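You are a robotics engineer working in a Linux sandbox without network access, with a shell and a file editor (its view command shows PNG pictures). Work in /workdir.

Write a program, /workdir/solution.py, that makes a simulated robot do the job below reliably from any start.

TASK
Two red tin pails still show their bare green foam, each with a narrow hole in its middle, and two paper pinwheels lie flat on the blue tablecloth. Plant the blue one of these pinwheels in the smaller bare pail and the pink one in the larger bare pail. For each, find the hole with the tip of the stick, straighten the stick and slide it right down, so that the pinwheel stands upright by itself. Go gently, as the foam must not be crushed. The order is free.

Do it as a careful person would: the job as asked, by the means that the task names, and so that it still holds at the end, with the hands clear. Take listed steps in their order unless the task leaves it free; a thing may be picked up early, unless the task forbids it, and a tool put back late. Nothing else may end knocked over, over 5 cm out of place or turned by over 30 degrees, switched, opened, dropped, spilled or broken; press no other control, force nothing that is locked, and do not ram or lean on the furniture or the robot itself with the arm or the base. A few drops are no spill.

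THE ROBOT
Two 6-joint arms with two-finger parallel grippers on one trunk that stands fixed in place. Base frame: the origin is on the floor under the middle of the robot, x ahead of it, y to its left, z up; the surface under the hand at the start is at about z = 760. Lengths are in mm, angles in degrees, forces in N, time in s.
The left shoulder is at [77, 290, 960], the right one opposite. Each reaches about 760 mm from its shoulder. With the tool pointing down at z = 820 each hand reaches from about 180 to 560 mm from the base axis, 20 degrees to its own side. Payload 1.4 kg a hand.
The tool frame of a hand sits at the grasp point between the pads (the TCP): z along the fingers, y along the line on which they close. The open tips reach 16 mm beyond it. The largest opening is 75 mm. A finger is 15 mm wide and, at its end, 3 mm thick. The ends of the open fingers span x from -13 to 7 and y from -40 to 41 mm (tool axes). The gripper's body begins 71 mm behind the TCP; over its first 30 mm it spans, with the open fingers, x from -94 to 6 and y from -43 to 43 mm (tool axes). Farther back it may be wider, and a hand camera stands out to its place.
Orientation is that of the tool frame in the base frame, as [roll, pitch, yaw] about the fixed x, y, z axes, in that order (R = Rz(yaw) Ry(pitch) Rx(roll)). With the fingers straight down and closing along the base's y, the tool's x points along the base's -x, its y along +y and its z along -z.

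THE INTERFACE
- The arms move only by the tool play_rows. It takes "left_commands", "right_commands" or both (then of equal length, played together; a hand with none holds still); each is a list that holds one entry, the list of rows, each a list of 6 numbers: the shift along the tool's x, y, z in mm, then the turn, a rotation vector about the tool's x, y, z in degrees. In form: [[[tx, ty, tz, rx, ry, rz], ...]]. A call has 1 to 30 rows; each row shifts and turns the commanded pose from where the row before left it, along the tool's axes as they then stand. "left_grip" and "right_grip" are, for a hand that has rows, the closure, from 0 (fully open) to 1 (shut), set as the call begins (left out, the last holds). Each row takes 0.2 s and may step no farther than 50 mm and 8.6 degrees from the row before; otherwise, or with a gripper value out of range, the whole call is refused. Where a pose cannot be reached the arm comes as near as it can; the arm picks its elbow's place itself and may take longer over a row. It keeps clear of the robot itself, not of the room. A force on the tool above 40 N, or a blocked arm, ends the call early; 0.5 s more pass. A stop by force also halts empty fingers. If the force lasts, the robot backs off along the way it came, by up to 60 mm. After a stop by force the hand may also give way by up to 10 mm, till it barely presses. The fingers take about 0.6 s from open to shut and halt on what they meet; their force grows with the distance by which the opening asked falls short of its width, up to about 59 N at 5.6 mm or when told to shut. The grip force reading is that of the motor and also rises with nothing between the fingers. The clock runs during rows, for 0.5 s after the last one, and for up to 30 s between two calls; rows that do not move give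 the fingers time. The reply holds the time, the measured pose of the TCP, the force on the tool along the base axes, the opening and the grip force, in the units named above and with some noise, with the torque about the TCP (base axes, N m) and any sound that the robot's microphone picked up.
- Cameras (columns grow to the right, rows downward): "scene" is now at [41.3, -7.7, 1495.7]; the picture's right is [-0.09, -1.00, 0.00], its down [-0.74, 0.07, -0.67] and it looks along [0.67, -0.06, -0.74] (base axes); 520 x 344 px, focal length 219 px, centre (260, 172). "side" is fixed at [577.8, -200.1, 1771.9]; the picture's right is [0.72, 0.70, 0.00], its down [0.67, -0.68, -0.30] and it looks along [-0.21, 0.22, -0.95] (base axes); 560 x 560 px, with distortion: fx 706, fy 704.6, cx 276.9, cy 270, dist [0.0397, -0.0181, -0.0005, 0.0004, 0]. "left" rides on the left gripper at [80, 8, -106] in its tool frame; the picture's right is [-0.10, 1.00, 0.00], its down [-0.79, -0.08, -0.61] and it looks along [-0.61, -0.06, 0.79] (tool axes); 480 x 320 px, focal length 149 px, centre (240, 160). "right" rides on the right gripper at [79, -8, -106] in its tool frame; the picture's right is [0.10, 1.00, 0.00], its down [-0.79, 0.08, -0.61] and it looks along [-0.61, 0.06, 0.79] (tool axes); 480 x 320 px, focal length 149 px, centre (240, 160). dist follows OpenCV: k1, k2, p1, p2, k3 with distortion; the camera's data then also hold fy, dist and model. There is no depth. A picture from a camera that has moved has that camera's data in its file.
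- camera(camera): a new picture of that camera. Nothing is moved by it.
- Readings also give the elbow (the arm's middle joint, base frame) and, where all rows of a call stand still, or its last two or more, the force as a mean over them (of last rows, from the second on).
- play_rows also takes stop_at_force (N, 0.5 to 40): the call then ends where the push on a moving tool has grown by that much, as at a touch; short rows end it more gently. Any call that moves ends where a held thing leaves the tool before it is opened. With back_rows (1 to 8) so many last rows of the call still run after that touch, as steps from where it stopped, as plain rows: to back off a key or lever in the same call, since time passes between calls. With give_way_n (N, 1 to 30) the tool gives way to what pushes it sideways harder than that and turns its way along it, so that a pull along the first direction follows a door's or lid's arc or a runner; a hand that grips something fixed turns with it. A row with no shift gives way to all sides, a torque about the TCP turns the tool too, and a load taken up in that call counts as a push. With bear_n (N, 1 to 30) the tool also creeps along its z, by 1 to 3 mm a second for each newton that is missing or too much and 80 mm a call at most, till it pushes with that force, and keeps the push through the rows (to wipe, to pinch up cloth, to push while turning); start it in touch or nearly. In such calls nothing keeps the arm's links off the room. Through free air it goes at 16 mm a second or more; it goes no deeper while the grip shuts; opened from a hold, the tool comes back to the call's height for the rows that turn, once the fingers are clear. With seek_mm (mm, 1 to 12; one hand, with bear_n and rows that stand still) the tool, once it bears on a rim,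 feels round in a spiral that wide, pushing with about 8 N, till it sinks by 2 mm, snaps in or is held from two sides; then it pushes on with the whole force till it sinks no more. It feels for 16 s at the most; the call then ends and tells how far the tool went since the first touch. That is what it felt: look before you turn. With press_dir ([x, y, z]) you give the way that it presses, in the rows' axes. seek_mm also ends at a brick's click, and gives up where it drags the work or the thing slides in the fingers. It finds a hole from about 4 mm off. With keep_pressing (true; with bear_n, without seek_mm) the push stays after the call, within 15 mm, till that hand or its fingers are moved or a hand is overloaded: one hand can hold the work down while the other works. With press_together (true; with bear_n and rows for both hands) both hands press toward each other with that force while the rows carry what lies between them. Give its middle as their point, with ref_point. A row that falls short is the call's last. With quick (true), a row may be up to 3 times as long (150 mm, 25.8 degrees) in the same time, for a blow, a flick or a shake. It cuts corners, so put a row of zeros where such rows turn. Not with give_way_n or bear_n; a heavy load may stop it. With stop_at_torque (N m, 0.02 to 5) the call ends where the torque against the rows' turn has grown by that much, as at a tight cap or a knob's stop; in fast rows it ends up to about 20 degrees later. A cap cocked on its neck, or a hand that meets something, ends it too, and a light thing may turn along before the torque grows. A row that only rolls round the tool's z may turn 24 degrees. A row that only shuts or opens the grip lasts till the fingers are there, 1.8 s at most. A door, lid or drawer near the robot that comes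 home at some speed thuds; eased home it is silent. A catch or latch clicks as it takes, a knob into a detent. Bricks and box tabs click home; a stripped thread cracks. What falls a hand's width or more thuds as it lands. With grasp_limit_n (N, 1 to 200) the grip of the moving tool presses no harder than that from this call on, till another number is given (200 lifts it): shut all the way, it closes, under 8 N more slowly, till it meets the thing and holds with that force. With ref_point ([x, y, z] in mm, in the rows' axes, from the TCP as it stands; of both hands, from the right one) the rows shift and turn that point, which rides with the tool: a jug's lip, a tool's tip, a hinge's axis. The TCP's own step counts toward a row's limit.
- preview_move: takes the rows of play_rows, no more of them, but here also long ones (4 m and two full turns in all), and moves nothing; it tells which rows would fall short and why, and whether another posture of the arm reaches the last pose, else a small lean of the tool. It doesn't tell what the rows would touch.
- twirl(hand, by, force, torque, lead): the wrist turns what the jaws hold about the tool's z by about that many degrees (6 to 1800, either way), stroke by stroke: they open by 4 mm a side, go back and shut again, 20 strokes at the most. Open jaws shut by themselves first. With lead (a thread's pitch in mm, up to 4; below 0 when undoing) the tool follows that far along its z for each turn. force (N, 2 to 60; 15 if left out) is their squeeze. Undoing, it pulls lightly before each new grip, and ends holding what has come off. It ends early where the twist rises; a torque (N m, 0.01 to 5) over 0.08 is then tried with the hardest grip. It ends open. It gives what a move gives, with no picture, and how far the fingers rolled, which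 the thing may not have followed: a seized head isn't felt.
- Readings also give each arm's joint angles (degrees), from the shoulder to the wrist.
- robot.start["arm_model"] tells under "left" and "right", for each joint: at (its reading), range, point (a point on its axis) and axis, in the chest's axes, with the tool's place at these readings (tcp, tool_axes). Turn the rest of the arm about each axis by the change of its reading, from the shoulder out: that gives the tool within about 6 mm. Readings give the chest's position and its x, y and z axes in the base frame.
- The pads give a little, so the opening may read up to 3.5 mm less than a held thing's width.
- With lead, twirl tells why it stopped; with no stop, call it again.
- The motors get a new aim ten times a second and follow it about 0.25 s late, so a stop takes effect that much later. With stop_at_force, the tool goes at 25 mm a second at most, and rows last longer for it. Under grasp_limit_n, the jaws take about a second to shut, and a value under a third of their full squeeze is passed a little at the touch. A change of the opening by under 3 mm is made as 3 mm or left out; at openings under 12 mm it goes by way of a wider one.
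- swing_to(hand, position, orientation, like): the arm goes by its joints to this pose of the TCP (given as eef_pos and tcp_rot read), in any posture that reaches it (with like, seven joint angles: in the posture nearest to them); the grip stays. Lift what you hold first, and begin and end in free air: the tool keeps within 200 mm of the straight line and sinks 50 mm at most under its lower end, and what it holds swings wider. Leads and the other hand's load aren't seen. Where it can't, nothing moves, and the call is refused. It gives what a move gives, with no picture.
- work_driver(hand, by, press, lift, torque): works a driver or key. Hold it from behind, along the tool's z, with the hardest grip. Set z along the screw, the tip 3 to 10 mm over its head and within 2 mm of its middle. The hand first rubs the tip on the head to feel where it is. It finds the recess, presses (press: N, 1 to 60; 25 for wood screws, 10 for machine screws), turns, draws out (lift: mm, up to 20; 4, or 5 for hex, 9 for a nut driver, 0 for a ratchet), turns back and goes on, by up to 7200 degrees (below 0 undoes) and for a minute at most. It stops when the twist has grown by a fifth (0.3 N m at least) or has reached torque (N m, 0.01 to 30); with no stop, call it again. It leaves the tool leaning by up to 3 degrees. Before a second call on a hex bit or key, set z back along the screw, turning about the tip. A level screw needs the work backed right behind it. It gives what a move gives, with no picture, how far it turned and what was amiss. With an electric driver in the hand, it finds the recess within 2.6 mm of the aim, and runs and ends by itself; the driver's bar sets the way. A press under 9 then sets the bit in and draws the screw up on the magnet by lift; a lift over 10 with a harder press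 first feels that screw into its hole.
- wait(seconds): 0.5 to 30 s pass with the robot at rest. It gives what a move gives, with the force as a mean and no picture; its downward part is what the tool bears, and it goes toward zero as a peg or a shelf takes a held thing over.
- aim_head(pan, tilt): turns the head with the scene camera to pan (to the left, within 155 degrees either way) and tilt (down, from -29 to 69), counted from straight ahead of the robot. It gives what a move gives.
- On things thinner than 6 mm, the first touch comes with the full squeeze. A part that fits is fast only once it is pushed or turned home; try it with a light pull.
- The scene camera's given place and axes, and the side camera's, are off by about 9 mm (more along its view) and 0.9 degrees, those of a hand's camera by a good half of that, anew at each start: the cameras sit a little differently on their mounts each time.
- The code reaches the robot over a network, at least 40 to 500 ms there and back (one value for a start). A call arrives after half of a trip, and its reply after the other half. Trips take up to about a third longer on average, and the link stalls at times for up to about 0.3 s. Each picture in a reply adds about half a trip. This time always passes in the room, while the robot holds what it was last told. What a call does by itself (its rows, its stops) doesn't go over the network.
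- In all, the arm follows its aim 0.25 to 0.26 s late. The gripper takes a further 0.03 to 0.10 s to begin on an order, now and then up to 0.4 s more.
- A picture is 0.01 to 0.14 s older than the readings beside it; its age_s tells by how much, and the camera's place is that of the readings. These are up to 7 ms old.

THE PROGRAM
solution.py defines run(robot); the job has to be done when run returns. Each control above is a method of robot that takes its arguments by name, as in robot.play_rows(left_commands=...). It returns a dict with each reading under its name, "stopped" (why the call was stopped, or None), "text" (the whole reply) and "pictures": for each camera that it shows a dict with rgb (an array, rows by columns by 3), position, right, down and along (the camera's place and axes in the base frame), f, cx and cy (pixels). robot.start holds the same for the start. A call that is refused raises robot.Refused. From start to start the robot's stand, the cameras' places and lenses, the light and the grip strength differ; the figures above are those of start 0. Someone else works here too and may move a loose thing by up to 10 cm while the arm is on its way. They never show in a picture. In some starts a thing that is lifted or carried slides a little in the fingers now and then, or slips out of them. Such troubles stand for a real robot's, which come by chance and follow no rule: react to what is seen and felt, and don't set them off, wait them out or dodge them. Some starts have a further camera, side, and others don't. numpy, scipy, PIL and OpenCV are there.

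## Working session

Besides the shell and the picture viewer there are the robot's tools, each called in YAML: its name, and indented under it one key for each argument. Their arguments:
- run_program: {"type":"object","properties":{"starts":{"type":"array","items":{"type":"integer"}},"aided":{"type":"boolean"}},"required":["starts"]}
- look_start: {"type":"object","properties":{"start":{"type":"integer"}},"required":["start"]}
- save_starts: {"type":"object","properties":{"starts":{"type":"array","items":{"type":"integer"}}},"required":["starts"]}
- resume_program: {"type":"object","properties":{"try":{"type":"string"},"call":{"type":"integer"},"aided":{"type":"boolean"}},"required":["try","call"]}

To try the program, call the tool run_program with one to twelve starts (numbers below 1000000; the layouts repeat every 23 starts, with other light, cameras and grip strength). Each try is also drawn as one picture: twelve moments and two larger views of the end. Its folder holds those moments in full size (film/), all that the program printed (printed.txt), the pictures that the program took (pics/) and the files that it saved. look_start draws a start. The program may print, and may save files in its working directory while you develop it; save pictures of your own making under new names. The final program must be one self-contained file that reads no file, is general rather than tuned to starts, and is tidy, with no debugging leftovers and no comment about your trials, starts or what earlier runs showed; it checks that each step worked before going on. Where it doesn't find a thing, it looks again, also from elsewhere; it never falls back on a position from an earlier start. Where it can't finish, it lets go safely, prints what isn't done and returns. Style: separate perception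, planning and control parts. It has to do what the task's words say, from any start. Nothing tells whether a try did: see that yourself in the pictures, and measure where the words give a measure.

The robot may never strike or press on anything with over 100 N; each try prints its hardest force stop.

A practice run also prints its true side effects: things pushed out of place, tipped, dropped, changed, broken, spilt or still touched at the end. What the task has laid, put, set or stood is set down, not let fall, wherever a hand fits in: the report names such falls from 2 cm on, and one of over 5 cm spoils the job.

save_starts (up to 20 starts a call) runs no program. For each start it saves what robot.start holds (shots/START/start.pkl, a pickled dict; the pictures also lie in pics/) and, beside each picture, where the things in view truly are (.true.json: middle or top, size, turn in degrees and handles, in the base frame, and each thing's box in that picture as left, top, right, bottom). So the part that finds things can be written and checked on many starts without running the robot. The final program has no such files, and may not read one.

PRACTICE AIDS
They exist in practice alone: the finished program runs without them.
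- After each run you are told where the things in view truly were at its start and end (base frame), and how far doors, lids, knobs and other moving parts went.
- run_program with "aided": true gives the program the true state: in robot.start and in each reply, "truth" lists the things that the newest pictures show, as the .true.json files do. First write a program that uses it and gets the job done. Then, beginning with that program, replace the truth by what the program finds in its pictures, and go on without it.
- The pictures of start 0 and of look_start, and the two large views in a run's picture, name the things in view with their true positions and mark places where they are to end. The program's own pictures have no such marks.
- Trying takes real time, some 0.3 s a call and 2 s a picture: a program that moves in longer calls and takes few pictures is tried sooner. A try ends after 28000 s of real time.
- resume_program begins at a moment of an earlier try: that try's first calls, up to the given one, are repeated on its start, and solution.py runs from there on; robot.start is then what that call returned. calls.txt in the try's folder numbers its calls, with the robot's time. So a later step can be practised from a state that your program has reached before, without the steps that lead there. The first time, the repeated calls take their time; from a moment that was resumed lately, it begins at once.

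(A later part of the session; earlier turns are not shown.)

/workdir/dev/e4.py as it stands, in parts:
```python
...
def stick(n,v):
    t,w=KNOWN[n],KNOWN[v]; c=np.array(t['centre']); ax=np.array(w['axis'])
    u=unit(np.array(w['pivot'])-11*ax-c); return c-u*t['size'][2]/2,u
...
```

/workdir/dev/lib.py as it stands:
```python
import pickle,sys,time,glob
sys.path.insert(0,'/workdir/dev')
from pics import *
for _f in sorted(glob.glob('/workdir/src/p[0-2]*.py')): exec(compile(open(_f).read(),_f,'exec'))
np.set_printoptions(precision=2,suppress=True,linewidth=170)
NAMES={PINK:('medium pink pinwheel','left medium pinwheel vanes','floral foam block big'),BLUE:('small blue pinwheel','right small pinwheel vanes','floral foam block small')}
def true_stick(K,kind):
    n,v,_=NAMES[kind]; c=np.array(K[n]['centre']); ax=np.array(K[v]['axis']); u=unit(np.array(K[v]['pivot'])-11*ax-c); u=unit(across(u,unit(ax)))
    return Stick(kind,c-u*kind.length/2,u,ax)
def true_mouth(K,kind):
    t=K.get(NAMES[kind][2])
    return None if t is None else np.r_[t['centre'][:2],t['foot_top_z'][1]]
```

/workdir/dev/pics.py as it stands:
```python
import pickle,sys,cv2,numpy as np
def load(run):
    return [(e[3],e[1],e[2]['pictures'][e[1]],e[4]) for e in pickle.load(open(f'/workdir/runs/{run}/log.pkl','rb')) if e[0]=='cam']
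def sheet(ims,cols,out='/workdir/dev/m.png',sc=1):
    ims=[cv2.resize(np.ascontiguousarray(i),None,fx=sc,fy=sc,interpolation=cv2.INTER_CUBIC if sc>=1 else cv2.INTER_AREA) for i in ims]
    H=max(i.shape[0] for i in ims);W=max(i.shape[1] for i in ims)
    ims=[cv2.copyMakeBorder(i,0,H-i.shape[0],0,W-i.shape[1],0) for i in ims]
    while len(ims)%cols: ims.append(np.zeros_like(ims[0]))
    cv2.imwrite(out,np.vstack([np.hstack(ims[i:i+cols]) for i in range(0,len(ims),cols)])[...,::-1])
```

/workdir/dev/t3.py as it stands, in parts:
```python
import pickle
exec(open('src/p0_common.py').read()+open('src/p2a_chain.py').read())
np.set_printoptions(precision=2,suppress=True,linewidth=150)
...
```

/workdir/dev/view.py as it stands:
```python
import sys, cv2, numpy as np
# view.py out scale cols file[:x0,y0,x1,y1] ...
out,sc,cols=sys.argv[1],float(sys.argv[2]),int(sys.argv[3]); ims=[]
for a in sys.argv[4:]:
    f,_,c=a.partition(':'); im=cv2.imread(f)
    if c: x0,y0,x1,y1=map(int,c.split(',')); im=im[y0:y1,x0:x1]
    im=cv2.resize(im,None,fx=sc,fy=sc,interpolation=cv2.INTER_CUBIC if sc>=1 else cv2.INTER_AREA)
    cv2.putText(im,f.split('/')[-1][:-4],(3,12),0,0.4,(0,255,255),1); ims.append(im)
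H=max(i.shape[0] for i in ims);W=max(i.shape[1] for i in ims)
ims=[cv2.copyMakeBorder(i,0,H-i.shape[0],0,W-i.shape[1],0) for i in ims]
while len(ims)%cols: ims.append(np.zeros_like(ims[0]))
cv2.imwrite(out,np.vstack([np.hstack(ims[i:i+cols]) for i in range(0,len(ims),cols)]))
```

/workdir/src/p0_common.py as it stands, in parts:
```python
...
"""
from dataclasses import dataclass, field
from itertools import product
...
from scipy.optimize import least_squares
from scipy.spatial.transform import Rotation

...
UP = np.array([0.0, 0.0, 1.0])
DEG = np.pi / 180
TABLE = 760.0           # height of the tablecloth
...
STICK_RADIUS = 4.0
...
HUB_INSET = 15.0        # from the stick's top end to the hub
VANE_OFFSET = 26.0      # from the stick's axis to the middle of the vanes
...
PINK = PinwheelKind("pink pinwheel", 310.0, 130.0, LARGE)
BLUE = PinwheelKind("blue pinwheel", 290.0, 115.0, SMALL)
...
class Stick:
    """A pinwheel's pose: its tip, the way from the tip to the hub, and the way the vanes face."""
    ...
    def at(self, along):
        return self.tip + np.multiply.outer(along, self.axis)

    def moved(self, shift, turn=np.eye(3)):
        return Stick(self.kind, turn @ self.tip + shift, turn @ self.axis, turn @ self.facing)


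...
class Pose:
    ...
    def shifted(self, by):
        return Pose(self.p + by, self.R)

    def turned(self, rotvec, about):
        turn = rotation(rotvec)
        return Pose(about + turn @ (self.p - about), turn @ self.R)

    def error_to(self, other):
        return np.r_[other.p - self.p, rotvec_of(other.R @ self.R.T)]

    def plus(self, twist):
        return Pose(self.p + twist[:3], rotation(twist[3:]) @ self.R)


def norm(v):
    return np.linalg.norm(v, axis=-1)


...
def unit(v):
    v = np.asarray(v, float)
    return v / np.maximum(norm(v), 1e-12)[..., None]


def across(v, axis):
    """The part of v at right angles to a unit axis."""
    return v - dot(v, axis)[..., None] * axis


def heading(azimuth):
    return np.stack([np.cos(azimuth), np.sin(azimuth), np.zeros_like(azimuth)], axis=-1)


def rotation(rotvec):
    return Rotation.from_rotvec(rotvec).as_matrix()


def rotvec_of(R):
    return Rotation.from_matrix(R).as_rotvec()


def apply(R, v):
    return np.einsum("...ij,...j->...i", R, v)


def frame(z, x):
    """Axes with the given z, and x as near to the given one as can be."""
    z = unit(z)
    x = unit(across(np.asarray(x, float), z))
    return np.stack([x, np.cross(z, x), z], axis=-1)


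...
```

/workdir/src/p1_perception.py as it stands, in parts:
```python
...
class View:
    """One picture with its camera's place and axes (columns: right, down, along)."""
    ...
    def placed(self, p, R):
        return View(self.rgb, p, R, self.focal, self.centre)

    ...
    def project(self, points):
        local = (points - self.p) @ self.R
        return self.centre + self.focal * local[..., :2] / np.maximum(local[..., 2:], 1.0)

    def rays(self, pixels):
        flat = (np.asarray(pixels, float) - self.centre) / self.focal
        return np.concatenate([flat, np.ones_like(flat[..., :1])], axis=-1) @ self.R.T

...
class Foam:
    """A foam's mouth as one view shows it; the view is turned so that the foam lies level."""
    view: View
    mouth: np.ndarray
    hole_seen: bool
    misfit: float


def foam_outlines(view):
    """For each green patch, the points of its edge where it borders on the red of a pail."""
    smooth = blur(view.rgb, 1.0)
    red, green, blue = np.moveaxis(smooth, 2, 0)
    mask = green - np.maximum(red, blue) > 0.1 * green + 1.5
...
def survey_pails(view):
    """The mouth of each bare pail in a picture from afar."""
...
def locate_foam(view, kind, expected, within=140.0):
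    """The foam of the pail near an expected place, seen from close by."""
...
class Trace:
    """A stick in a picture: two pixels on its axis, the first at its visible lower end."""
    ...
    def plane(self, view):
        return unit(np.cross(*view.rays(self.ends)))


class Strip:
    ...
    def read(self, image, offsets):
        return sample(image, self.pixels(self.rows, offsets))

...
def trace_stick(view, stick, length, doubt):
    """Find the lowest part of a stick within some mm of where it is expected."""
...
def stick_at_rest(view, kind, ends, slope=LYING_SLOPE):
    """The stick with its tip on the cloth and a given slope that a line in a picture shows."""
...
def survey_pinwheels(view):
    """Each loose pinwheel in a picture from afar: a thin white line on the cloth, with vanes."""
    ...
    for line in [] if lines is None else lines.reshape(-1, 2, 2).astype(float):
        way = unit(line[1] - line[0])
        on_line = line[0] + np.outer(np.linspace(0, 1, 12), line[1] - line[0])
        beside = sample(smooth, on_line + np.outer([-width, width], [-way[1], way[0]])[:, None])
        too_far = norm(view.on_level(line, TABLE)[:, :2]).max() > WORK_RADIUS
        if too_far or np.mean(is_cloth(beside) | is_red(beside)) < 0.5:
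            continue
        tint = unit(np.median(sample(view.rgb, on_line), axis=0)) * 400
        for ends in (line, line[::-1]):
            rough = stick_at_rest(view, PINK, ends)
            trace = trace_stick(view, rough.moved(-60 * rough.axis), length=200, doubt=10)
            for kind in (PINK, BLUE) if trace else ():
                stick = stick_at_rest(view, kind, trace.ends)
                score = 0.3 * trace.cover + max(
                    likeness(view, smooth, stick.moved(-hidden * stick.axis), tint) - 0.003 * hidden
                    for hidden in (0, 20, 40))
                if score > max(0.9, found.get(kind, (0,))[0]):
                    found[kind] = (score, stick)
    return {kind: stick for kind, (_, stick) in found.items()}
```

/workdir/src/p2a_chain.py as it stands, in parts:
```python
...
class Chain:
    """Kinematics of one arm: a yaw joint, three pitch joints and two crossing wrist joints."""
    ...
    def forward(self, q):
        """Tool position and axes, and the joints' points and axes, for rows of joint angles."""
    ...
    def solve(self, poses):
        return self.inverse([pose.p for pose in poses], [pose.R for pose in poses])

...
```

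```bash
cd /workdir; python3 - <<'E'
s=open('src/p1_perception.py').read()
old=s[s.index("        for ends in (line, line[::-1]):"):s.index("                stick = stick_at_rest(view, kind, trace.ends)\n                score")]
new='''        for ends in (line, line[::-1]):
            trace = Trace(ends, False, 0.0)
            for _ in range(2):
                if trace:
                    rough = stick_at_rest(view, PINK, trace.ends)
                    trace = trace_stick(view, rough.moved(-60 * rough.axis), length=220, doubt=10)
            for kind in (PINK, BLUE) if trace else ():
'''
s=s.replace(old,new)
s+='''def stick_in_hand(view, expected):
    """The held stick, in the tool's axes, from a view placed in those; None if it isn't there."""
    trace = trace_stick(view, expected, norm(expected.tip) - 25, doubt=20)
    if trace is None or trace.cover < 0.2:
        return None
    if not trace.tip_seen:
        return expected
    ray = unit(view.rays(trace.ends[0]))
    grip = expected.at(-expected.tip @ expected.axis)
    reach = norm(expected.tip - grip) + STICK_RADIUS * 0.6
    nearest = (grip - view.p) @ ray
    miss = norm(view.p + nearest * ray - grip)
    tip = view.p + ray * (nearest + np.sqrt(max(reach ** 2 - miss ** 2, 0.0)))
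    axis = unit(grip - tip)
    return Stick(expected.kind, tip + STICK_RADIUS * 0.6 * axis, axis,
                 unit(across(expected.facing, axis)))


def crossing(views, traces, expected):
    """The stick in which the planes seen by two views cross; its lower end as the first sees it."""
    normals = [trace.plane(view) for view, trace in zip(views, traces)]
    axis = unit(np.cross(*normals))
    axis *= np.sign(axis @ expected.axis)
    point = np.linalg.solve(np.array(normals + [axis]),
                            [normals[0] @ views[0].p, normals[1] @ views[1].p, 0.0])
    tip = point + axis * ((expected.tip - point) @ axis)
    for view, trace in zip(views, traces):
        if trace.tip_seen:
            ray = unit(view.rays(trace.ends[0]))
            level = across(ray, axis)
            end = view.p + ray * ((point - view.p) @ level) / (level @ level)
            tip = point + axis * ((end - point) @ axis + STICK_RADIUS * abs(ray @ axis) / norm(level))
            break
    return Stick(expected.kind, tip, axis, unit(across(expected.facing, axis)))


'''
s=s.replace('''    hole_seen: bool
    misfit: float

''','''    hole_seen: bool
    misfit: float

    def local_view(self):
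        """The view, placed relative to the mouth."""
        return self.view.placed(self.view.p - self.mouth, self.view.R)

''')
open('src/p1_perception.py','w').write(s)
s=open('src/p0_common.py').read()
s=s.replace('''    def error_to(self, other):''','''    def carry(self, stick):
        """A stick given in this pose's axes, in the outer ones."""
        return stick.moved(self.p, self.R)

    def inverse(self):
        return Pose(-self.p @ self.R, self.R.T)

    def error_to(self, other):''')
open('src/p0_common.py','w').write(s)
E
cat > src/p2b_planning.py <<'E'

# ---------------------------------------------------------------------------- room to move

def hand_balls(chain, gap):
    """Balls (x, y, z, radius) that cover a hand, in its tool's axes; the finger ends come first."""
    y = gap / 2
    halves = np.array([[-3, y + 3, 6, 8], [-8, y + 6, -12, 13], [-20, y + 8, -34, 20],
                       [-35, y + 8, -58, 26], [-72, 22, -88, 24], [-18, 22, -88, 24]])
    lens = chain.lens
    middle = [[-44, 0, -125, 38], [-44, 0, -165, 40], [15, lens[1], -115, 13],
              [45, lens[1], -115, 12], [lens[0] + 4, lens[1], lens[2] - 6, 18]]
    return np.vstack([np.stack([halves, halves * [1, -1, 1, 1]], axis=1).reshape(-1, 4), middle])


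def pinwheel_balls(stick, start=0.0):
    """Balls that cover the stick from some way above its tip, and all that the vanes sweep."""
    kind = stick.kind
    shaft = stick.at(np.arange(start + STICK_RADIUS, kind.length, 20.0))
    hub = stick.at(kind.length - HUB_INSET) + VANE_OFFSET * stick.facing
    angles = np.r_[0:360:20] * DEG
    ring = np.outer(np.cos(angles), stick.axis) + np.outer(
        np.sin(angles), np.cross(stick.axis, stick.facing))
    paper = hub + np.vstack([(kind.vane_radius - 14) * ring, 0.55 * kind.vane_radius * ring[::2]])
    return np.vstack([np.c_[shaft, np.full(len(shaft), STICK_RADIUS)],
                      np.c_[paper, np.full(len(paper), 16.0)]])


def placed_balls(p, R, balls):
    """Balls given in the tool's axes, for rows of tool poses."""
    centres = p[:, None] + balls[:, :3] @ R.transpose(0, 2, 1)
    return np.concatenate([centres, np.broadcast_to(balls[:, 3:], centres[..., :1].shape)], axis=-1)


def arm_balls(chain, q, gap, load=None):
    """Balls that cover an arm, and a pinwheel in its hand, for rows of joint angles."""
    p, R, points, _ = chain.forward(q)
    local = hand_balls(chain, gap)
    if load is not None:
        local = np.vstack([local, pinwheel_balls(load)])
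    share = np.linspace(0, 1, 6)[:, None]
    links = np.concatenate([points[:, 2:3] * (1 - share) + points[:, 3:4] * share,
                            points[:, 4:5]], axis=1)
    links = np.concatenate([links, np.full(links.shape[:2] + (1,), 45.0)], axis=-1)
    return np.concatenate([placed_balls(p, R, local), links], axis=1)


def gap_between(balls, others):
    """For rows of balls, the least distance to a set of other balls."""
    centres = balls[..., :3].reshape(-1, 3)
    distance = cdist(centres, others[:, :3]) - others[:, 3]
    return (distance.min(axis=1).reshape(balls.shape[:-1]) - balls[..., 3]).min(axis=-1)


def gap_to_pail(balls, kind, mouth):
    """For rows of balls, the least distance to a pail's wall and its foam."""
    r, z = norm(balls[..., :2] - mouth[:2]), balls[..., 2] - mouth[2] + kind.foam_height
    wall = np.array([kind.rim_radius - kind.foot_radius, kind.rim_height])
    spot = np.stack([r - kind.foot_radius, z], axis=-1)
    to_wall = norm(spot - np.clip(spot @ wall / (wall @ wall), 0, 1)[..., None] * wall)
    inside = spot[..., 0] * wall[1] < z * wall[0]
    to_foam = np.where(inside, z - kind.foam_height, np.inf)
    return (np.minimum(to_wall, to_foam) - balls[..., 3]).min(axis=-1)


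class Table:
    """What is known of the things on the table."""

    def __init__(self):
        self.mouths = {}        # of each pail
        self.lying = {}         # pinwheels on the cloth
        self.planted = {}       # pinwheels in their pails
        self.display = np.inf   # the x at which the baskets and crates behind the pails begin

    def clearance(self, balls, but=(), others=()):
        """For rows of balls, the least distance to all things but some, and to other balls."""
        x, z, radius = balls[..., 0], balls[..., 2], balls[..., 3]
        behind = np.minimum(np.maximum(self.display - x, z - TABLE - 100), self.display + 130 - x)
        gaps = [(behind - radius).min(axis=-1)]
        if "cloth" not in but:
            gaps.append((z - TABLE - radius).min(axis=-1))
        gaps += [gap_to_pail(balls, kind, mouth) for kind, mouth in self.mouths.items()
                 if kind not in but]
        things = [pinwheel_balls(stick) for stick in [*self.lying.values(), *self.planted.values()]
                  if stick.kind not in but]
        gaps += [gap_between(balls, thing) for thing in [*things, *others]]
        return np.min(gaps, axis=0)


def plan_route(chain, table, start, goal, gap, load, others):
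    """Joint angles to pass through that keep clear of things, or None."""
    share = np.linspace(0, 1, 13)[:, None]

    def shortfall(vias):
        first = start + (vias[:, None] - start) * share
        q = np.concatenate([first, vias[:, None] + (goal - vias[:, None]) * share[1:]], axis=1)
        balls = arm_balls(chain, q.reshape(-1, 6), gap, load)
        clear = table.clearance(balls, others=others).reshape(len(vias), -1)
        tool = balls[:, 0, :3].reshape(len(vias), -1, 3)
        travel = norm(np.diff(tool, axis=1, prepend=tool[:, :1])).cumsum(axis=1)
        wanted = np.minimum(clear[:, :1] + 0.15 * travel, clear[:, -1:] + 0.15 * (
            travel[:, -1:] - travel))
        return (np.minimum(wanted - 3, 45) - clear).max(axis=1), travel[:, -1]

    middle = (start + goal) / 2
    if shortfall(middle[None])[0][0] <= 0:
        return [goal]
    random = np.random.default_rng(0)
    for spread in (10, 20, 35):
        vias = start + (goal - start) * random.uniform(0, 1, (150, 1))
        vias += random.normal(size=vias.shape) * spread * DEG
        vias = np.clip(vias, chain.limits[:, 0] + 8 * DEG, chain.limits[:, 1] - 8 * DEG)
        short, length = shortfall(vias)
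        cost = np.where(short <= 0, length + 150 * norm(vias - middle), np.inf)
        if np.isfinite(cost.min()):
            return [vias[cost.argmin()], goal]
    return None


# ---------------------------------------------------------------------------- picking up

GRIP_AT = 102.0         # from the tip
GRIP_SLANT = 28 * DEG   # of the fingers toward the tip, so that the hand's camera sees the tip
APPROACH_GAP = 42.0     # between the fingers as they come down


@dataclass
class Grasp:
    side: str
    roll: float         # about the stick
    cost: float = 0.0

    def pose(self, stick, back=0.0):
        """The tool's pose on the stick, or some way back along the fingers."""
        onto = rotation(self.roll * stick.axis) @ stick.facing
        z = onto * np.cos(GRIP_SLANT) - stick.axis * np.sin(GRIP_SLANT)
        return Pose(stick.at(GRIP_AT) - back * z, frame(z, -stick.axis))


def plan_grasp(chains, table, stick):
    """The hand, and its roll about the stick, with the most room to take a lying pinwheel."""
    best = None
    for side, roll in product(chains, np.r_[-30:31:3] * DEG):
        grasp, chain = Grasp(side, roll), chains[side]
        q, room = chain.solve([grasp.pose(stick, back) for back in (0, 40, 80, 120, 160)])
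        clear = table.clearance(arm_balls(chain, q, APPROACH_GAP), but=("cloth", stick.kind)).min()
        reach = norm((table.mouths[stick.kind.pail] - chain.points[0])[:2])
        grasp.cost = (abs(roll) / DEG + 2 * max(0, 25 - clear) + 2 * max(0, 12 - room.min() / DEG)
                      + 0.2 * reach)
        if room.min() > 2 * DEG and clear > 2 and (best is None or grasp.cost < best.cost):
            best = grasp
    return best


def plan_lift(chain, table, pose, load):
    """Two poses that take a pinwheel off the cloth and out from under the pails' flare."""
    best = (np.inf, None)
    for azimuth, length in product(np.r_[0:360:20] * DEG, (0, 25, 50, 75)):
        away = length * heading(azimuth)
        way = [pose.shifted(0.6 * away + 30 * UP), pose.shifted(away + 160 * UP)]
        steps = [pose.shifted((way[0].p - pose.p) * share) for share in (0.5, 1)]
        steps += [way[0].shifted((way[1].p - way[0].p) * share) for share in (0.25, 0.5, 0.75, 1)]
        q, room = chain.solve(steps)
        clear = table.clearance(arm_balls(chain, q, 8, load), but=("cloth",))
        cost = 0.1 * length + np.maximum(0, 25 - clear).sum() + max(0, 8 - room.min() / DEG)
        if room.min() > 0 and cost < best[0]:
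            best = (cost, way)
    return best[1]


# ---------------------------------------------------------------------------- planting

STAGES = ((150.0, 85.0), (60.0, 48.0), (18.0, 20.0))    # tip short of the mouth, and above it


def upright_pose(load, tip, yaw):
    """The tool's pose that holds a stick upright on a point, the fingers pointing along yaw."""
    R = frame(UP, heading(yaw)) @ frame(load.axis, np.array([0.0, 0.0, 1.0])).T
    return Pose(tip - R @ load.tip, R)


def stage_pose(load, mouth, yaw, stage):
    short, above = stage
    return upright_pose(load, mouth - short * heading(yaw) + above * UP, yaw)


def watch_poses(chain, mouth):
    """Tool poses within reach whose camera has a mouth in the clear part of its picture."""
    azimuth, elevation, distance, right, down, roll = (v.ravel() for v in np.meshgrid(
        np.r_[90:271:10] * DEG, np.r_[32, 40, 48] * DEG, [175.0, 200.0, 230.0, 265.0],
        [-0.8, -0.4, 0.0, 0.4, 0.8], [-0.7, -0.45], np.r_[0:360:20] * DEG))
    sight = -heading(azimuth) * np.cos(elevation)[:, None] - np.outer(np.sin(elevation), UP)
    ray = unit(np.stack([right, down, np.ones_like(down)], axis=1))
    outer = frame(sight, apply(rotation(sight * roll[:, None]), across(UP, sight)))
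    lens_axes = outer @ frame(ray, np.array([0.0, 1.0, 0.0])).transpose(0, 2, 1)
    R = lens_axes @ chain.lens_axes.T
    p = mouth - sight * distance[:, None] - R @ chain.lens
    q, room = chain.inverse(p, R)
    top = ray * distance[:, None] + 70 * lens_axes[:, 2]
    top = top[:, :2] / top[:, 2:]
    in_sight = (np.abs(top) < [1.4, 0.95]).all(axis=1) & (top[:, 1] < 0.9 * np.abs(top[:, 0]) - 0.1)
    cost = 0.12 * distance + 25 * (1 + lens_axes[:, 2, 2]) + np.maximum(0, 15 - room / DEG)
    keep = (room > 7 * DEG) & in_sight
    return q[keep], azimuth[keep], cost[keep]


@dataclass
class Planting:
    yaw: float              # of the holding hand's fingers
    watch: np.ndarray       # joint angles of the watching arm
    cost: float


def plan_planting(holder, watcher, table, load):
    """How one hand holds the pinwheel over its pail, and from where the other one watches."""
    kind = load.kind
    mouth = table.mouths[kind.pail]
    watch, azimuth, watch_cost = watch_poses(watcher, mouth)
    watch_balls = arm_balls(watcher, watch, 0)
    watch_clear = table.clearance(watch_balls)
    best = None
    for yaw in np.r_[-80:81:10] * DEG:
        heights = [*STAGES, (0.0, 5.0), (0.0, -kind.pail.hole_depth)]
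        poses = [stage_pose(load, mouth, yaw, stage) for stage in heights]
        q, room = holder.solve(poses + [poses[-1].shifted(-110 * poses[-1].R[:, 2])])
        balls = arm_balls(holder, q[:-1], 8, load)
        clear = table.clearance(balls, but=(kind.pail, "cloth")).min()
        if room.min() < 5 * DEG or clear < 0:
            continue
        cost = 0.5 * max(0, 60 - clear) + max(0, 20 - room.min() / DEG) + 0.05 * abs(yaw) / DEG
        standing = pinwheel_balls(poses[-1].carry(load))[None]
        for pail, other in table.mouths.items():
            if pail is not kind.pail and not table.planted:
                nearest = (norm(standing[..., :2] - other[:2]) - standing[..., 3]).min()
                cost += 0.15 * max(0, 200 - nearest)
        apart = np.abs(np.sin(azimuth - yaw))
        hopeful = np.flatnonzero((apart > 0.7) & (watch_clear > 30))
        if not len(hopeful):
            continue
        clear = np.minimum(gap_between(watch_balls[hopeful], balls.reshape(-1, 4)),
                           watch_clear[hopeful])
        total = cost + watch_cost[hopeful] + 50 * (1 - apart[hopeful]) + np.maximum(0, 55 - clear)
        total[clear < 30] = np.inf
        if total.min() < (best.cost if best else np.inf):
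            best = Planting(yaw, watch[hopeful[total.argmin()]], total.min())
    return best


E
sed -i 's/^from scipy.spatial.transform import Rotation/from scipy.spatial.distance import cdist\n&/; s/import dataclass, field/import dataclass/' src/p0_common.py
cat > dev/t6.py <<'E'
from lib import *
for s in (0,1,2):
    st=pickle.load(open(f'/workdir/shots/{s}/start.pkl','rb')); C={k:Chain(st,k) for k in('left','right')}
    K=load(f'009_start{s or 3}')[0][3]; T=Table()
    for k in(PINK,BLUE): T.mouths[k.pail]=true_mouth(K,k); T.lying[k]=true_stick(K,k)
    T.display=max(m[0] for m in T.mouths.values())+120
    for k in(PINK,BLUE):
        t0=time.time(); stick=T.lying[k]; g=plan_grasp(C,T,stick); pose=g.pose(stick); ld=pose.inverse().carry(stick); del T.lying[k]
        A=C[g.side]; B=C['left' if g.side=='right' else 'right']
        way=plan_lift(A,T,pose,ld); t1=time.time(); P=plan_planting(A,B,T,ld); t2=time.time()
        w=B.poses(P.watch)[0]; cam=w.p+w.R@B.lens-T.mouths[k.pail]; v=View(np.zeros((320,480,3)),cam,w.R@B.lens_axes,149,np.array([240,160]))
        q0=A.solve([way[1]])[0][0]; q1=A.solve([stage_pose(ld,T.mouths[k.pail],P.yaw,STAGES[0])])[0][0]
        r=plan_route(A,T,q0,q1,8,ld,[]); t3=time.time()
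        print(s,k.name,g.side,round(g.roll/DEG),round(g.cost),way[1].p-pose.p,'yaw',round(P.yaw/DEG),round(P.cost),'cam az',round(np.arctan2(cam[1],cam[0])/DEG),'d',round(norm(cam)),'h',round(cam[2]),'px',v.project(np.array([[0,0,0.],[0,0,70]])).round().tolist(),'z',w.R[:,2],P.watch/DEG,None if r is None else len(r),f'{t1-t0:.1f} {t2-t1:.1f} {t3-t2:.1f}')
        T.planted[k]=stage_pose(ld,T.mouths[k.pail],P.yaw,(0,-k.pail.hole_depth)).carry(ld)
E
cd dev; python3 t6.py
```

```text
0 pink pinwheel left -24 127 [-70.48  25.65 160.  ] yaw -70 40 cam az -160 d 265 h 170 px [[121.0, 93.0], [50.0, 44.0]] z [ 0.61 -0.38 -0.69] [ 66.01  45.76  75.43  66.97 135.79 -68.27] 1 0.1 2.2 0.0
0 blue pinwheel right 0 101 [  0.   0. 160.] yaw 60 31 cam az 150 d 230 h 148 px [[359.0, 93.0], [447.0, 31.0]] z [ 0.67  0.27 -0.69] [ 63.39  60.42  57.57  57.13 136.16 -86.47] 1 0.1 0.4 0.0Traceback (most recent call last):
  File "/workdir/dev/t6.py", line 6, in <module>
    T.display=max(m[0] for m in T.mouths.values())+120
              ~~~^^^^^^^^^^^^^^^^^^^^^^^^^^^^^^^^^
  File "/workdir/dev/t6.py", line 6, in <genexpr>
    T.display=max(m[0] for m in T.mouths.values())+120
                  ~^^^
TypeError: 'NoneType' object is not subscriptable
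```

```bash
cd /workdir; cat > src/p3a_arm.py <<'E'
# ======================================================================================
# Control
# ======================================================================================

class Trouble(Exception):
    """A step didn't work out."""


class Arm:
    """One arm: its readings, the pose it was last told, and moves that allow for its friction."""

    def __init__(self, robot, side):
        self.robot, self.side, self.chain = robot, side, Chain(robot.start, side)
        self.read(robot.start)
        self.told = self.pose
        self.load = None        # the held pinwheel, in the tool's axes
        self.trail = np.outer([-1, 1], [0.2, 0.4, 0.4, 0.35, 0.25, 0.2]) * DEG

    def read(self, reply):
        turn = Rotation.from_euler("xyz", reply[f"{self.side}_tcp_rot"], degrees=True)
        self.pose = Pose(np.array(reply[f"{self.side}_eef_pos"], float), turn.as_matrix())
        self.q = self.joints(self.pose)
        self.gap = reply[f"{self.side}_opening"]

    def joints(self, pose):
        return self.chain.solve([pose])[0][0]

    def balls(self):
        return arm_balls(self.chain, self.q, self.gap, self.load)[0]

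    def look(self):
        return View.of(self.robot.camera(camera=self.side)["pictures"][self.side])

    def look_in_hand(self):
        """A picture, placed in the tool's axes."""
        return self.look().placed(self.chain.lens, self.chain.lens_axes)

    def tool_of(self, view):
        """The tool's pose in the frame in which a view of its camera is placed."""
        R = view.R @ self.chain.lens_axes.T
        return Pose(view.p - R @ self.chain.lens, R)

    def play(self, poses, **options):
        """Pass through poses, one a row."""
        for first in range(0, len(poses), 30):
            rows, told = [], self.told
            for pose in poses[first:first + 30]:
                step = np.r_[(pose.p - told.p) @ told.R, rotvec_of(told.R.T @ pose.R) / DEG]
                rows.append(step.tolist())
                told = pose
            reply = self.robot.play_rows(**{f"{self.side}_commands": [rows]}, **options)
            self.read(reply)
            self.told = told
            if reply["stopped"]:
                self.told = self.pose
                raise Trouble(f"the {self.side} arm was stopped: {reply['stopped']}")

    def grip(self, gap, **options):
        """Open or shut the fingers, and give them time."""
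        self.play([self.told] * 5, **{f"{self.side}_grip": 1 - gap / 75.0}, **options)

    def along(self, path, speed):
        """Follow a finely drawn path at about so many mm a row, easing in and out."""
        steps = np.array([a.error_to(b) for a, b in zip(path, path[1:])])
        rows = np.r_[0, np.maximum(norm(steps[:, :3]), 250 * norm(steps[:, 3:])).cumsum()] / speed
        count = int(np.ceil(1.3 * rows[-1] + 1e-6))
        time = np.arange(1, count + 1) / count
        marks = np.interp(time - 0.11 * np.sin(2 * np.pi * time), rows / max(rows[-1], 1e-9),
                          np.arange(len(path)))
        index = np.minimum(marks.astype(int), len(steps) - 1)
        self.play([path[i].plus(steps[i] * (mark - i)) for i, mark in zip(index, marks)])

    def move(self, goal, speed=15.0):
        self.along([self.told, goal], speed)

    def follow(self, route, speed=20.0):
        """Go by the joints through rows of joint angles."""
        knots = [self.joints(self.told), *route]
        q = np.vstack([np.linspace(a, b, 20)[1:] for a, b in zip(knots, knots[1:])])
        self.along([self.told, *self.chain.poses(q)], speed)

    def steer(self, goal, speed=8.0, learn=True):
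        """Move so that the readings come to a pose: each joint is told to go on by its trail."""
        before, step = self.q, self.joints(goal) - self.q
        turns = np.abs(step) > np.array([0.01, 0.01, 0.015, 0.03, 0.04, 0.06]) * DEG
        entry = (step > 0).astype(int), np.arange(6)
        told = np.where(turns, before + step + self.trail[entry], self.joints(self.told))
        self.move(self.chain.poses(told)[0], speed)
        if learn:
            stuck = (self.q - before) * np.sign(step) < 0.3 * np.abs(step)
            trail = told - self.q + stuck * np.sign(step) * 0.03 * DEG
            self.trail[entry] = np.where(turns, np.clip(trail, -1.6 * DEG, 1.6 * DEG),
                                         self.trail[entry])

    def settle(self, goal, within, speed=8.0):
        """Steer until the tool, and the tip of what it holds, are within some mm of their places."""
        for _ in range(8):
            self.steer(goal, speed)
            error = self.pose.error_to(goal)
            lever = self.pose.R @ self.load.tip if self.load else np.zeros(3)
            note('settle', self.side, error[:3], error[3:] / DEG, self.trail / DEG)  #DEV
            if max(norm(error[:3] + np.cross(error[3:], lever)), 40 * norm(error[3:])) < within:
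                break


E
cat > src/p3b_job.py <<'E'
class Job:
    def __init__(self, robot):
        self.robot = robot
        self.arms = {side: Arm(robot, side) for side in ("left", "right")}
        self.table = Table()

    def other(self, arm):
        return self.arms["left" if arm.side == "right" else "right"]

    # ------------------------------------------------------------------------ getting about

    def travel(self, arm, q):
        route = plan_route(arm.chain, self.table, arm.q, q, arm.gap, arm.load,
                           [self.other(arm).balls()])
        if route is None:
            raise Trouble(f"the {arm.side} arm has no clear way")
        arm.follow(route)

    def park(self, arm):
        pose = rest_pose(arm.chain)
        if norm(arm.told.p - pose.p) > 20:
            self.travel(arm, arm.joints(pose))

    def survey(self, kinds):
        """Find the pails and the loose pinwheels with the head."""
        for arm in self.arms.values():
            self.park(arm)
        mouths, lying = {}, {}
        for pan, tilt in ((0, 55), (20, 62), (-20, 62), (0, 42), (45, 55), (-45, 55)):
            self.robot.aim_head(pan=pan, tilt=tilt)
            view = View.of(self.robot.camera(camera="scene")["pictures"]["scene"])
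            mouths = {**survey_pails(view), **mouths}
            lying = {**survey_pinwheels(view), **lying}
            if all(kind in lying and kind.pail in mouths for kind in kinds):
                break
        self.table.mouths.update(mouths)
        self.table.lying = {kind: lying[kind] for kind in kinds if kind in lying}
        if mouths and np.isinf(self.table.display):
            self.table.display = max(mouth[0] for mouth in mouths.values()) + 120
        note('survey', {k.name: m for k, m in mouths.items()}, {k.name: (s.tip, s.axis) for k, s in lying.items()})  #DEV

    # ------------------------------------------------------------------------ picking up

    def find_stick(self, arm, expected, doubt):
        view = arm.look()
        trace = trace_stick(view, expected, 130, doubt)
        if trace is None or not trace.tip_seen or trace.cover < 0.4:
            raise Trouble(f"the {expected.kind.name} isn't where it was")
        seen = stick_at_rest(view, expected.kind, trace.ends)
        note('stick', seen.tip - expected.tip, trace.cover)  #DEV
        if norm(seen.at(GRIP_AT) - expected.at(GRIP_AT)) > doubt:
            raise Trouble(f"the {expected.kind.name} has moved")
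        return seen

    def pick(self, kind):
        lying = self.table.lying[kind]
        grasp = plan_grasp({side: arm.chain for side, arm in self.arms.items()}, self.table, lying)
        if grasp is None:
            raise Trouble(f"there is no room to take the {kind.name}")
        arm = self.arms[grasp.side]
        note('grasp', grasp)  #DEV
        arm.grip(APPROACH_GAP)
        self.travel(arm, arm.joints(grasp.pose(lying, 160)))
        stick = lying
        for back, doubt in ((70, 45), (30, 25)):
            stick = self.find_stick(arm, stick, doubt)
            arm.settle(grasp.pose(stick, back), within=3)
        stick = self.find_stick(arm, stick, 15)
        arm.steer(grasp.pose(stick, -5), speed=5, learn=False)
        stick = self.find_stick(arm, stick, 15)
        arm.grip(0)
        note('shut', arm.gap, arm.pose.inverse().carry(stick).at(GRIP_AT))  #DEV
        if not 3 < arm.gap < 10:
            raise Trouble(f"the fingers missed the {kind.name}")
        del self.table.lying[kind]
        arm.load = grasp.pose(stick).inverse().carry(stick)
        self.check_load(arm)
        planned = grasp.pose(lying)
        for pose in plan_lift(arm.chain, self.table, planned, arm.load):
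            arm.move(Pose(pose.p - planned.p + stick.at(GRIP_AT), arm.told.R), speed=8)
            self.check_load(arm)
        return arm

    def check_load(self, arm):
        load = stick_in_hand(arm.look_in_hand(), arm.load) if arm.gap > 3 else None
        if load is None:
            raise Trouble(f"the {arm.load.kind.name} has left the fingers")
        arm.load = load
        note('load', load.tip, load.axis, arm.gap)  #DEV

    # ------------------------------------------------------------------------ planting

    def find_foam(self, arm, pail):
        foam = locate_foam(arm.look(), pail, self.table.mouths[pail])
        if foam is None:
            raise Trouble(f"the {arm.side} hand doesn't see the {pail.name}")
        return foam

    def sight(self, holder, both=True):
        """The held stick relative to the mouth of its hole."""
        pail = holder.load.kind.pail
        foam = self.find_foam(holder, pail)
        own = foam.local_view()
        tool = holder.tool_of(own)
        stick = tool.carry(holder.load)
        if both:
            other = self.find_foam(self.other(holder), pail)
            views = [own, other.local_view()]
            traces = [trace_stick(view, stick, 70, 14) for view in views]
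            if None in traces:
                raise Trouble("the stick is out of sight")
            guess = stick  #DEV
            stick = crossing(views, traces, stick)
            holder.load = tool.inverse().carry(stick)
            note('two', stick.tip - guess.tip, foam.hole_seen, other.hole_seen, [round(t.cover, 2) for t in traces], other.mouth)  #DEV
        note('sight', stick.tip, stick.axis[:2] / DEG, 'read', holder.pose.carry(holder.load).tip, truth(stick.kind))  #DEV
        return stick

    def aim(self, holder, stick, tip):
        """The pose that stands the stick upright with its tip at a place relative to the mouth."""
        pivot = holder.pose.carry(holder.load).tip
        return holder.pose.turned(np.cross(stick.axis, UP), pivot).shifted(tip - stick.tip)

    def plant(self, holder):
        kind, watcher, table = holder.load.kind, self.other(holder), self.table
        plan = plan_planting(holder.chain, watcher.chain, table, holder.load)
        self.travel(holder, holder.joints(stage_pose(holder.load, table.mouths[kind.pail], plan.yaw, STAGES[0])))
        self.check_load(holder)
        foam = self.find_foam(holder, kind.pail)
        note('foam', foam.mouth - table.mouths[kind.pail], plan)  #DEV
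        table.mouths[kind.pail][:2] = foam.mouth[:2]
        plan = plan_planting(holder.chain, watcher.chain, table, holder.load, [plan.yaw])
        watcher.grip(0)
        self.travel(watcher, plan.watch)
        for short, above in STAGES[1:]:
            stick = self.sight(holder, False)
            holder.settle(self.aim(holder, stick, above * UP - short * heading(plan.yaw)), 2)
        stick = self.sight(holder)
        for above in (12, 8, 5, 3):
            holder.settle(self.aim(holder, stick, above * UP), 0.3)
            stick = self.sight(holder)
        top = holder.pose
        goal = self.aim(holder, stick, 0 * UP)
        for depth in (0, 2, 4, 6, 10):
            holder.steer(goal.shifted(-depth * UP), speed=1.5, learn=False)
            note('down', depth, holder.pose.p - goal.p, truth(kind))  #DEV
        self.sight(holder)


def run(robot):
    job = Job(robot)
    job.survey([PINK, BLUE])
    job.plant(job.pick(PINK))
E
python3 - <<'E'
s=open('/workdir/src/p2b_planning.py').read()
s=s.replace('def plan_planting(holder, watcher, table, load):','def plan_planting(holder, watcher, table, load, yaws=np.r_[-80:81:10] * DEG):').replace('    for yaw in np.r_[-80:81:10] * DEG:\n        heights','    for yaw in yaws:\n        heights')
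s=s.replace('def plan_route(','''def rest_pose(chain):
    """Hand down, to its own side and out of the head's view of the table."""
    side = np.sign(chain.points[0][1])
    return Pose(np.array([250.0, 430.0 * side, TABLE + 250]), frame(-UP, [-1.0, 0.0, 0.0]))


def plan_route(''')
open('/workdir/src/p2b_planning.py','w').write(s)
E
cat > dev/foot.py <<'E'


import pickle, traceback
np.set_printoptions(precision=2, suppress=True, linewidth=250)
KNOWN, LOG, LINES, CLOCK = {}, [], [], [0, 0]
NAMES = {PINK: ('medium pink pinwheel', 'left medium pinwheel vanes', 'floral foam block big'), BLUE: ('small blue pinwheel', 'right small pinwheel vanes', 'floral foam block small')}
def note(*a):
    import re
    t = ' '.join(f'{x:.2f}' if isinstance(x, float) else str(x) for x in a)
    LINES.append(f'{CLOCK[0]:3d} ' + re.sub(r'\s+', ' ', t.replace('array', '').replace('np.float64', '')))
def truth(kind):
    try:
        n, v, f = NAMES[kind]; c = np.array(KNOWN[n]['centre']); ax = np.array(KNOWN[v]['axis']); u = unit(np.array(KNOWN[v]['pivot']) - 11 * ax - c); u = unit(across(u, unit(ax)))
        m = np.r_[KNOWN[f]['centre'][:2], KNOWN[f]['foot_top_z'][1]]
        return f"T {(c - u * kind.length / 2 - m).round(1)} {(u[:2] / DEG).round(1)} m{m} {KNOWN[f]['tilt']}"
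    except KeyError:
        return ''
class Recorder:
    def __init__(s, robot):
        s.robot, s.start, s.Refused = robot, robot.start, robot.Refused
        s.take('start', {}, robot.start)
    def take(s, name, kw, r):
        for t in r.get('truth', []):
            n = t['name']
            if n == 'floral foam block': n += ' big' if t['size'][0] > 150 else ' small'
            KNOWN[n] = t
        LOG.append((name, kw, r, {k: KNOWN[k] for k in sum(NAMES.values(), ()) if k in KNOWN}))
        if r.get('stopped') or 'short' in r.get('text', '') or 'sound' in r.get('text', ''): note('TEXT', [l for l in r['text'].split('\n') if not l.startswith(('left_', 'right_', 'chest', 'head'))][:6])
    def __getattr__(s, name):
        def call(**kw):
            r = getattr(s.robot, name)(**kw); CLOCK[0] += 1; s.take(name, kw, r); return r
        return call
main = run
def run(robot):
    try:
        main(Recorder(robot))
    except Exception:
        note('CRASH', traceback.format_exc()[-700:])
    finally:
        pickle.dump(LOG, open('log.pkl', 'wb')); open('notes.txt', 'w').write('\n'.join(LINES) + '\n')
        print('\n'.join(l[:200] for l in LINES if any(w in l for w in ('CRASH', 'TROUBLE', 'DONE')))[-600:])
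E
cat > build.sh <<'E'
#!/bin/bash
# ./build.sh dev [extra.py] | final
cd /workdir
if [ "$1" = final ]; then cat src/p*.py | grep -v '#DEV$' > solution.py; else cat src/p*.py $2 dev/foot.py > solution.py; fi
python3 -c "import ast;ast.parse(open('solution.py').read())" && wc -l solution.py
E
chmod +x build.sh; ./build.sh dev; sed -i "s#p\[0-2\]\*.py#p*.py#" dev/lib.py; echo 'def note(*a): pass' >> dev/lib.py
```

```text
1188 solution.py
```

run_program:
  starts: [3]
  aided: true

```text
start 3: the program ran to its end; ended at 33 s after 15 calls; force stops 1, the hardest at 40 N; side effects: none; picture: runs/010_start3/film.png
truly, at the start (base frame, mm): small blue pinwheel middle [382.0, -240.0, 793.0], turned 5.0 degrees; medium pink pinwheel middle [435.0, 251.0, 797.0], turned -172.0 degrees; floral foam block middle [530.0, 90.0, 818.0], turned -88.0 degrees; medium tin pail middle [530.0, 90.0, 831.0], turned -90.0 degrees; floral foam block middle [550.0, -175.0, 810.0], turned -90.0 degrees; small tin pail middle [550.0, -175.0, 823.0], turned -90.0 degrees; right small pinwheel vanes middle [393.0, -372.0, 790.0], turned to 7.3 degrees (shut 0.0, open 360.0); left medium pail handle middle [578.0, 90.0, 828.0], turned to -0.0 degrees (shut 0.0, open 276.0); right small pail handle middle [591.0, -175.0, 827.0], turned to -0.0 degrees (shut 0.0, open 266.0); left medium pinwheel vanes middle [415.0, 392.0, 793.0], turned to 9.2 degrees (shut 0.0, open 360.0)
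truly, at the end (base frame, mm): small blue pinwheel middle [382.0, -240.0, 793.0], turned 5.0 degrees; medium pink pinwheel middle [436.0, 250.0, 797.0], turned -172.0 degrees; medium tin pail middle [530.0, 90.0, 831.0], turned -90.0 degrees; floral foam block middle [530.0, 90.0, 818.0], turned -88.0 degrees; left medium pail handle middle [578.0, 90.0, 828.0], turned to -0.0 degrees (shut 0.0, open 276.0); left medium pinwheel vanes middle [417.0, 392.0, 793.0], turned to 10.4 degrees (shut 0.0, open 360.0); right small pinwheel vanes middle [393.0, -372.0, 790.0], turned to 7.3 degrees (shut 0.0, open 360.0); striped menu card middle [694.0, 356.0, 802.0], turned -55.0 degrees; long woven basket middle [752.0, 402.0, 797.0], turned -55.0 degrees; wrapped lifebuoy biscuit middle [716.0, 450.0, 813.0], turned -55.0 degrees; wrapped sailboat biscuit middle [785.0, 353.0, 795.0], turned -56.0 degrees; wrapped lifebuoy biscuit middle [788.0, 355.0, 777.0], turned -55.0 degrees; wrapped whale biscuit middle [719.0, 451.0, 831.0], turned -53.0 degrees; wrapped lifebuoy biscuit middle [787.0, 353.0, 813.0], turned -53.0 degrees; wrapped sailboat biscuit middle [786.0, 353.0, 831.0], turned -54.0 degrees; small tin pail middle [550.0, -175.0, 823.0], turned -90.0 degrees
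truly, parts that move: right small pinwheel vanes turns from 0 (shut) to 360 (open) degrees: 7.3 at the start, 7.3 to 7.3 on the way, 7.3 at the end; left medium pail handle turns from 0 (shut) to 276 (open) degrees: -0 at the start, -0 to -0 on the way, -0 at the end; right small pail handle turns from 0 (shut) to 266 (open) degrees: -0 at the start, -0 to -0 on the way, -0 at the end; left medium pinwheel vanes turns from 0 (shut) to 360 (open) degrees: 9.2 at the start, 9.2 to 10.4 on the way, 10.4 at the end
 15 CRASH ^ File "solution.py", line 1147, in run job.plant(job.pick(PINK)) ~~~~~~~~^^^^^^ File "solution.py", line 1065, in pick arm.grip(0) ~~~~~~~~^^^ File "solution.py", line 949, in grip self.pla
```

```bash
cd /workdir; cut -c1-260 runs/010_start3/notes.txt; python3 - <<'E'
import pickle
for n,kw,r,K in pickle.load(open('runs/010_start3/log.pkl','rb'))[-6:]:
    if n=='play_rows': print(r['left_eef_pos'],r['left_force'],r['left_opening'],r['stopped'])
print(r['text'][:900])
E
cd dev; python3 view.py m.png 1 2 ../runs/010_start3/pics/*left.png
```

```text
  4 survey {'larger pail': ([509.7 , 87.53, 872.32]), 'smaller pail': ([ 528.61, -178.41, 855.41])} {'blue pinwheel': (([ 349.88, -100.61, 764. ]), ([ 0.08, -0.98, 0.18])), 'pink pinwheel': (([437.42, 115.35, 764. ]), ([-0.14, 0.97, 0.18]))}
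  4 grasp Grasp(side='left', roll=(-0.3141592653589793), cost=(117.48839069216451))
  7 stick [ 25.21 -33.63 0. ] 1.24
  8 settle left [ 5.2 -0.19 3.93] [ 0.16 -0.75 0.19] [[-0.2 -0.4 -0.4 -0.26 -0.25 -0.2 ] [ 0.31 0.31 -0.41 0.35 0.53 0.43]]
  9 settle left [1.5 0.51 1.13] [-0.14 -0.47 -0.1 ] [[-0.2 -0.46 -0.41 -0.26 -0.25 -0.2 ] [ 0.14 0.31 -0.41 0. 0.33 0.2 ]]
 10 stick [-7.51 7.73 0. ] 0.88
 11 settle left [-1.55 -1.94 -0.75] [-0.04 0.01 -0.39] [[ 0.07 -0.46 -0.16 -0.48 -0.33 -0.31] [ 0.14 0.32 -0.41 0. 0.33 0.2 ]]
 12 stick [1.51 2.84 0. ] 0.93
 14 stick [-1.24 -1.38 0. ] 0.97
 15 TEXT ['clock: 33.2', "left joints allow a turn about the tool's z of: [220.0, -10.0]", 'stops so far: 1, the hardest at 40 N', 'stopped in row 1 (left hand): the force on the tool passed its limit at 40 N (the readings are from after the stop); the command
 15 CRASH ^ File "solution.py", line 1147, in run job.plant(job.pick(PINK)) ~~~~~~~~^^^^^^ File "solution.py", line 1065, in pick arm.grip(0) ~~~~~~~~^^^ File "solution.py", line 949, in grip self.play([self.told] * 5, **{f"{self.side}_grip": 1 - gap / 75.0}, 
[434.4, 199.2, 810.1] [-3.5, -0.9, 2.5] 42.0 None
[441.7, 193.8, 786.4] [-7.4, 3.2, 9.6] 42.0 None
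[440.9, 193.2, 783.8] [-1.8, 0.1, -0.5] 19.3 stopped in row 1 (left hand): the force on the tool passed its limit at 40 N (the readings are from after the stop); the commanded pose is now the measured one
clock: 33.2
left_eef_pos: [440.9, 193.2, 783.8]
left_tcp_rot: [-162.3, -16.8, -90.7]
left_force: [-1.8, 0.1, -0.5]
left_mean force: [-8.5, 3.59, 9.59]
left_moment: [0.05, 0.06, -0.01]
left_opening: 19.3
left_gripper_force: 0.0
left_joint angles: [3.2, 29.5, 0.0, 125.6, 5.8, 74.8, 97.6]
left_elbow: [209.9, 292.1, 1190.0]
right_eef_pos: [250.0, -430.1, 1009.6]
right_tcp_rot: [-179.9, -0.4, 180.0]
right_force: [-0.1, 0.0, 0.4]
right_mean force: [1.52, -0.3, 0.23]
right_moment: [-0.06, -0.01, -0.01]
right_opening: 75.0
right_gripper_force: 0.0
right_joint angles: [-28.9, -0.4, 0.0, 98.4, 82.4, 90.3, -29.0]
right_elbow: [75.8, -309.0, 1223.7]
left joints allow a turn about the tool's z of: [220.0, -10.0]
chest position: [-0.1, 0.1, 960.0]
chest axes: [[1.0, 0.0, 0.0], [0.0, 1.0, 0.0], [0.0, 0.0, 1.0]]
head pan, tilt: [0.0, 55.0]
stops so far: 1, the hardest at 40 N
stopped in row 1 (left hand
```

View /workdir/dev/m.png

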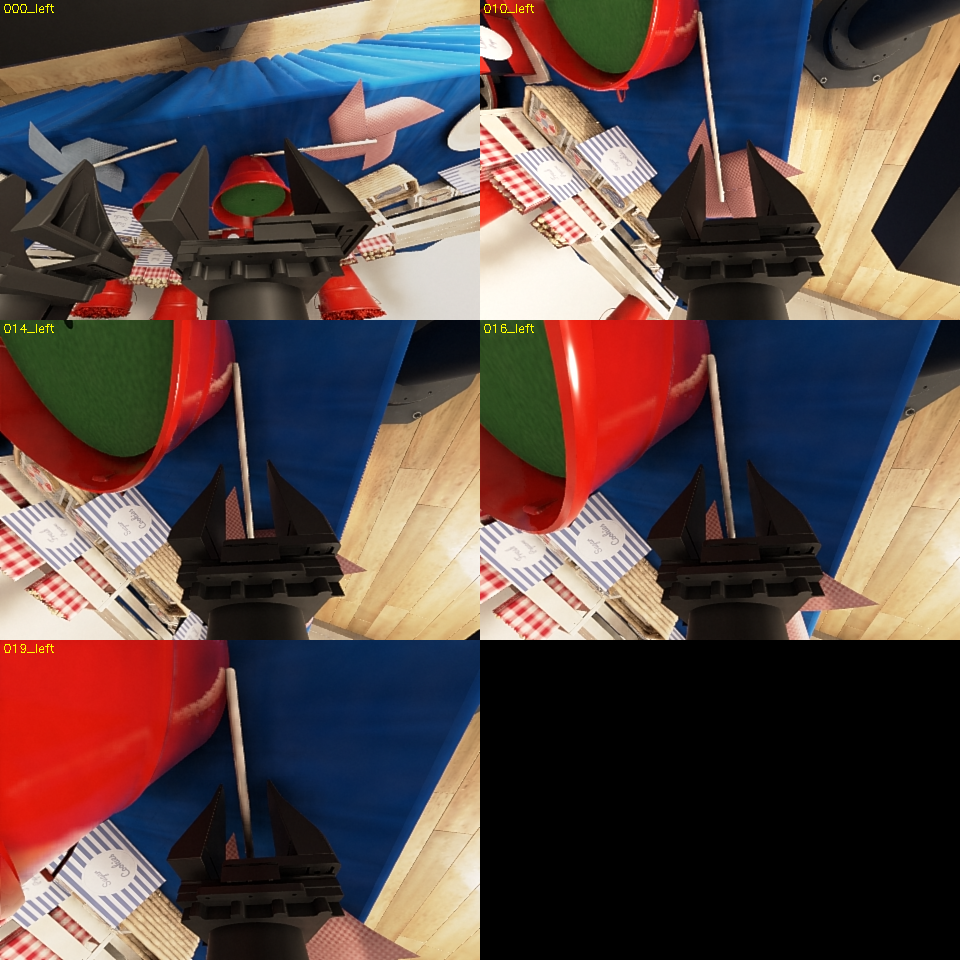

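```bash
cd /workdir; python3 - <<'E'
s=open('src/p3a_arm.py').read()
s=s.rstrip('\n')+'''

    def feel(self, goal, step):
        """Steer to a pose in short steps; stop, and return False, where the hand is held up."""
        start, way = self.pose, self.pose.error_to(goal)
        count, ahead = int(np.ceil(norm(way[:3]) / step)), unit(way[:3])
        for k in range(1, count + 1):
            before, aim = self.pose, start.plus(way * k / count)
            self.steer(aim, speed=step / 2, learn=False)
            gained, behind = (self.pose.p - before.p) @ ahead, (aim.p - self.pose.p) @ ahead
            note('feel', self.side, self.pose.p, aim.p - self.pose.p, gained, self.force)  #DEV
            if behind > 3 and gained < 0.45 * norm(way[:3]) / count:
                return False
        return True


'''
s=s.replace('''        self.gap = reply[f"{self.side}_opening"]
''','''        self.gap = reply[f"{self.side}_opening"]
        self.force = np.array(reply[f"{self.side}_force"])  #DEV
''')
open('src/p3a_arm.py','w').write(s)
s=open('src/p3b_job.py').read()
s=s.replace('''        self.travel(arm, arm.joints(grasp.pose(lying, 160)))
        stick = lying
        for back, doubt in ((70, 45), (30, 25)):
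            stick = self.find_stick(arm, stick, doubt)
            arm.settle(grasp.pose(stick, back), within=3)
        stick = self.find_stick(arm, stick, 15)
        arm.steer(grasp.pose(stick, -5), speed=5, learn=False)
''','''        self.travel(arm, arm.joints(grasp.pose(lying, 170).shifted(-35 * lying.axis)))
        stick = lying
        for back, doubt in ((75, 50), (35, 25), (16, 15)):
            stick = self.find_stick(arm, stick, doubt)
            arm.settle(grasp.pose(stick, back), within=2.5)
        if not arm.feel(grasp.pose(stick, -7), step=3.5):
            arm.settle(arm.pose.shifted(3.5 * UP), within=1.2, speed=3)
''')
open('src/p3b_job.py','w').write(s)
s=open('src/p2b_planning.py').read()
s=s.replace('APPROACH_GAP = 42.0','APPROACH_GAP = 36.0')
open('src/p2b_planning.py','w').write(s)
E
./build.sh dev
```

```text
1202 solution.py
```

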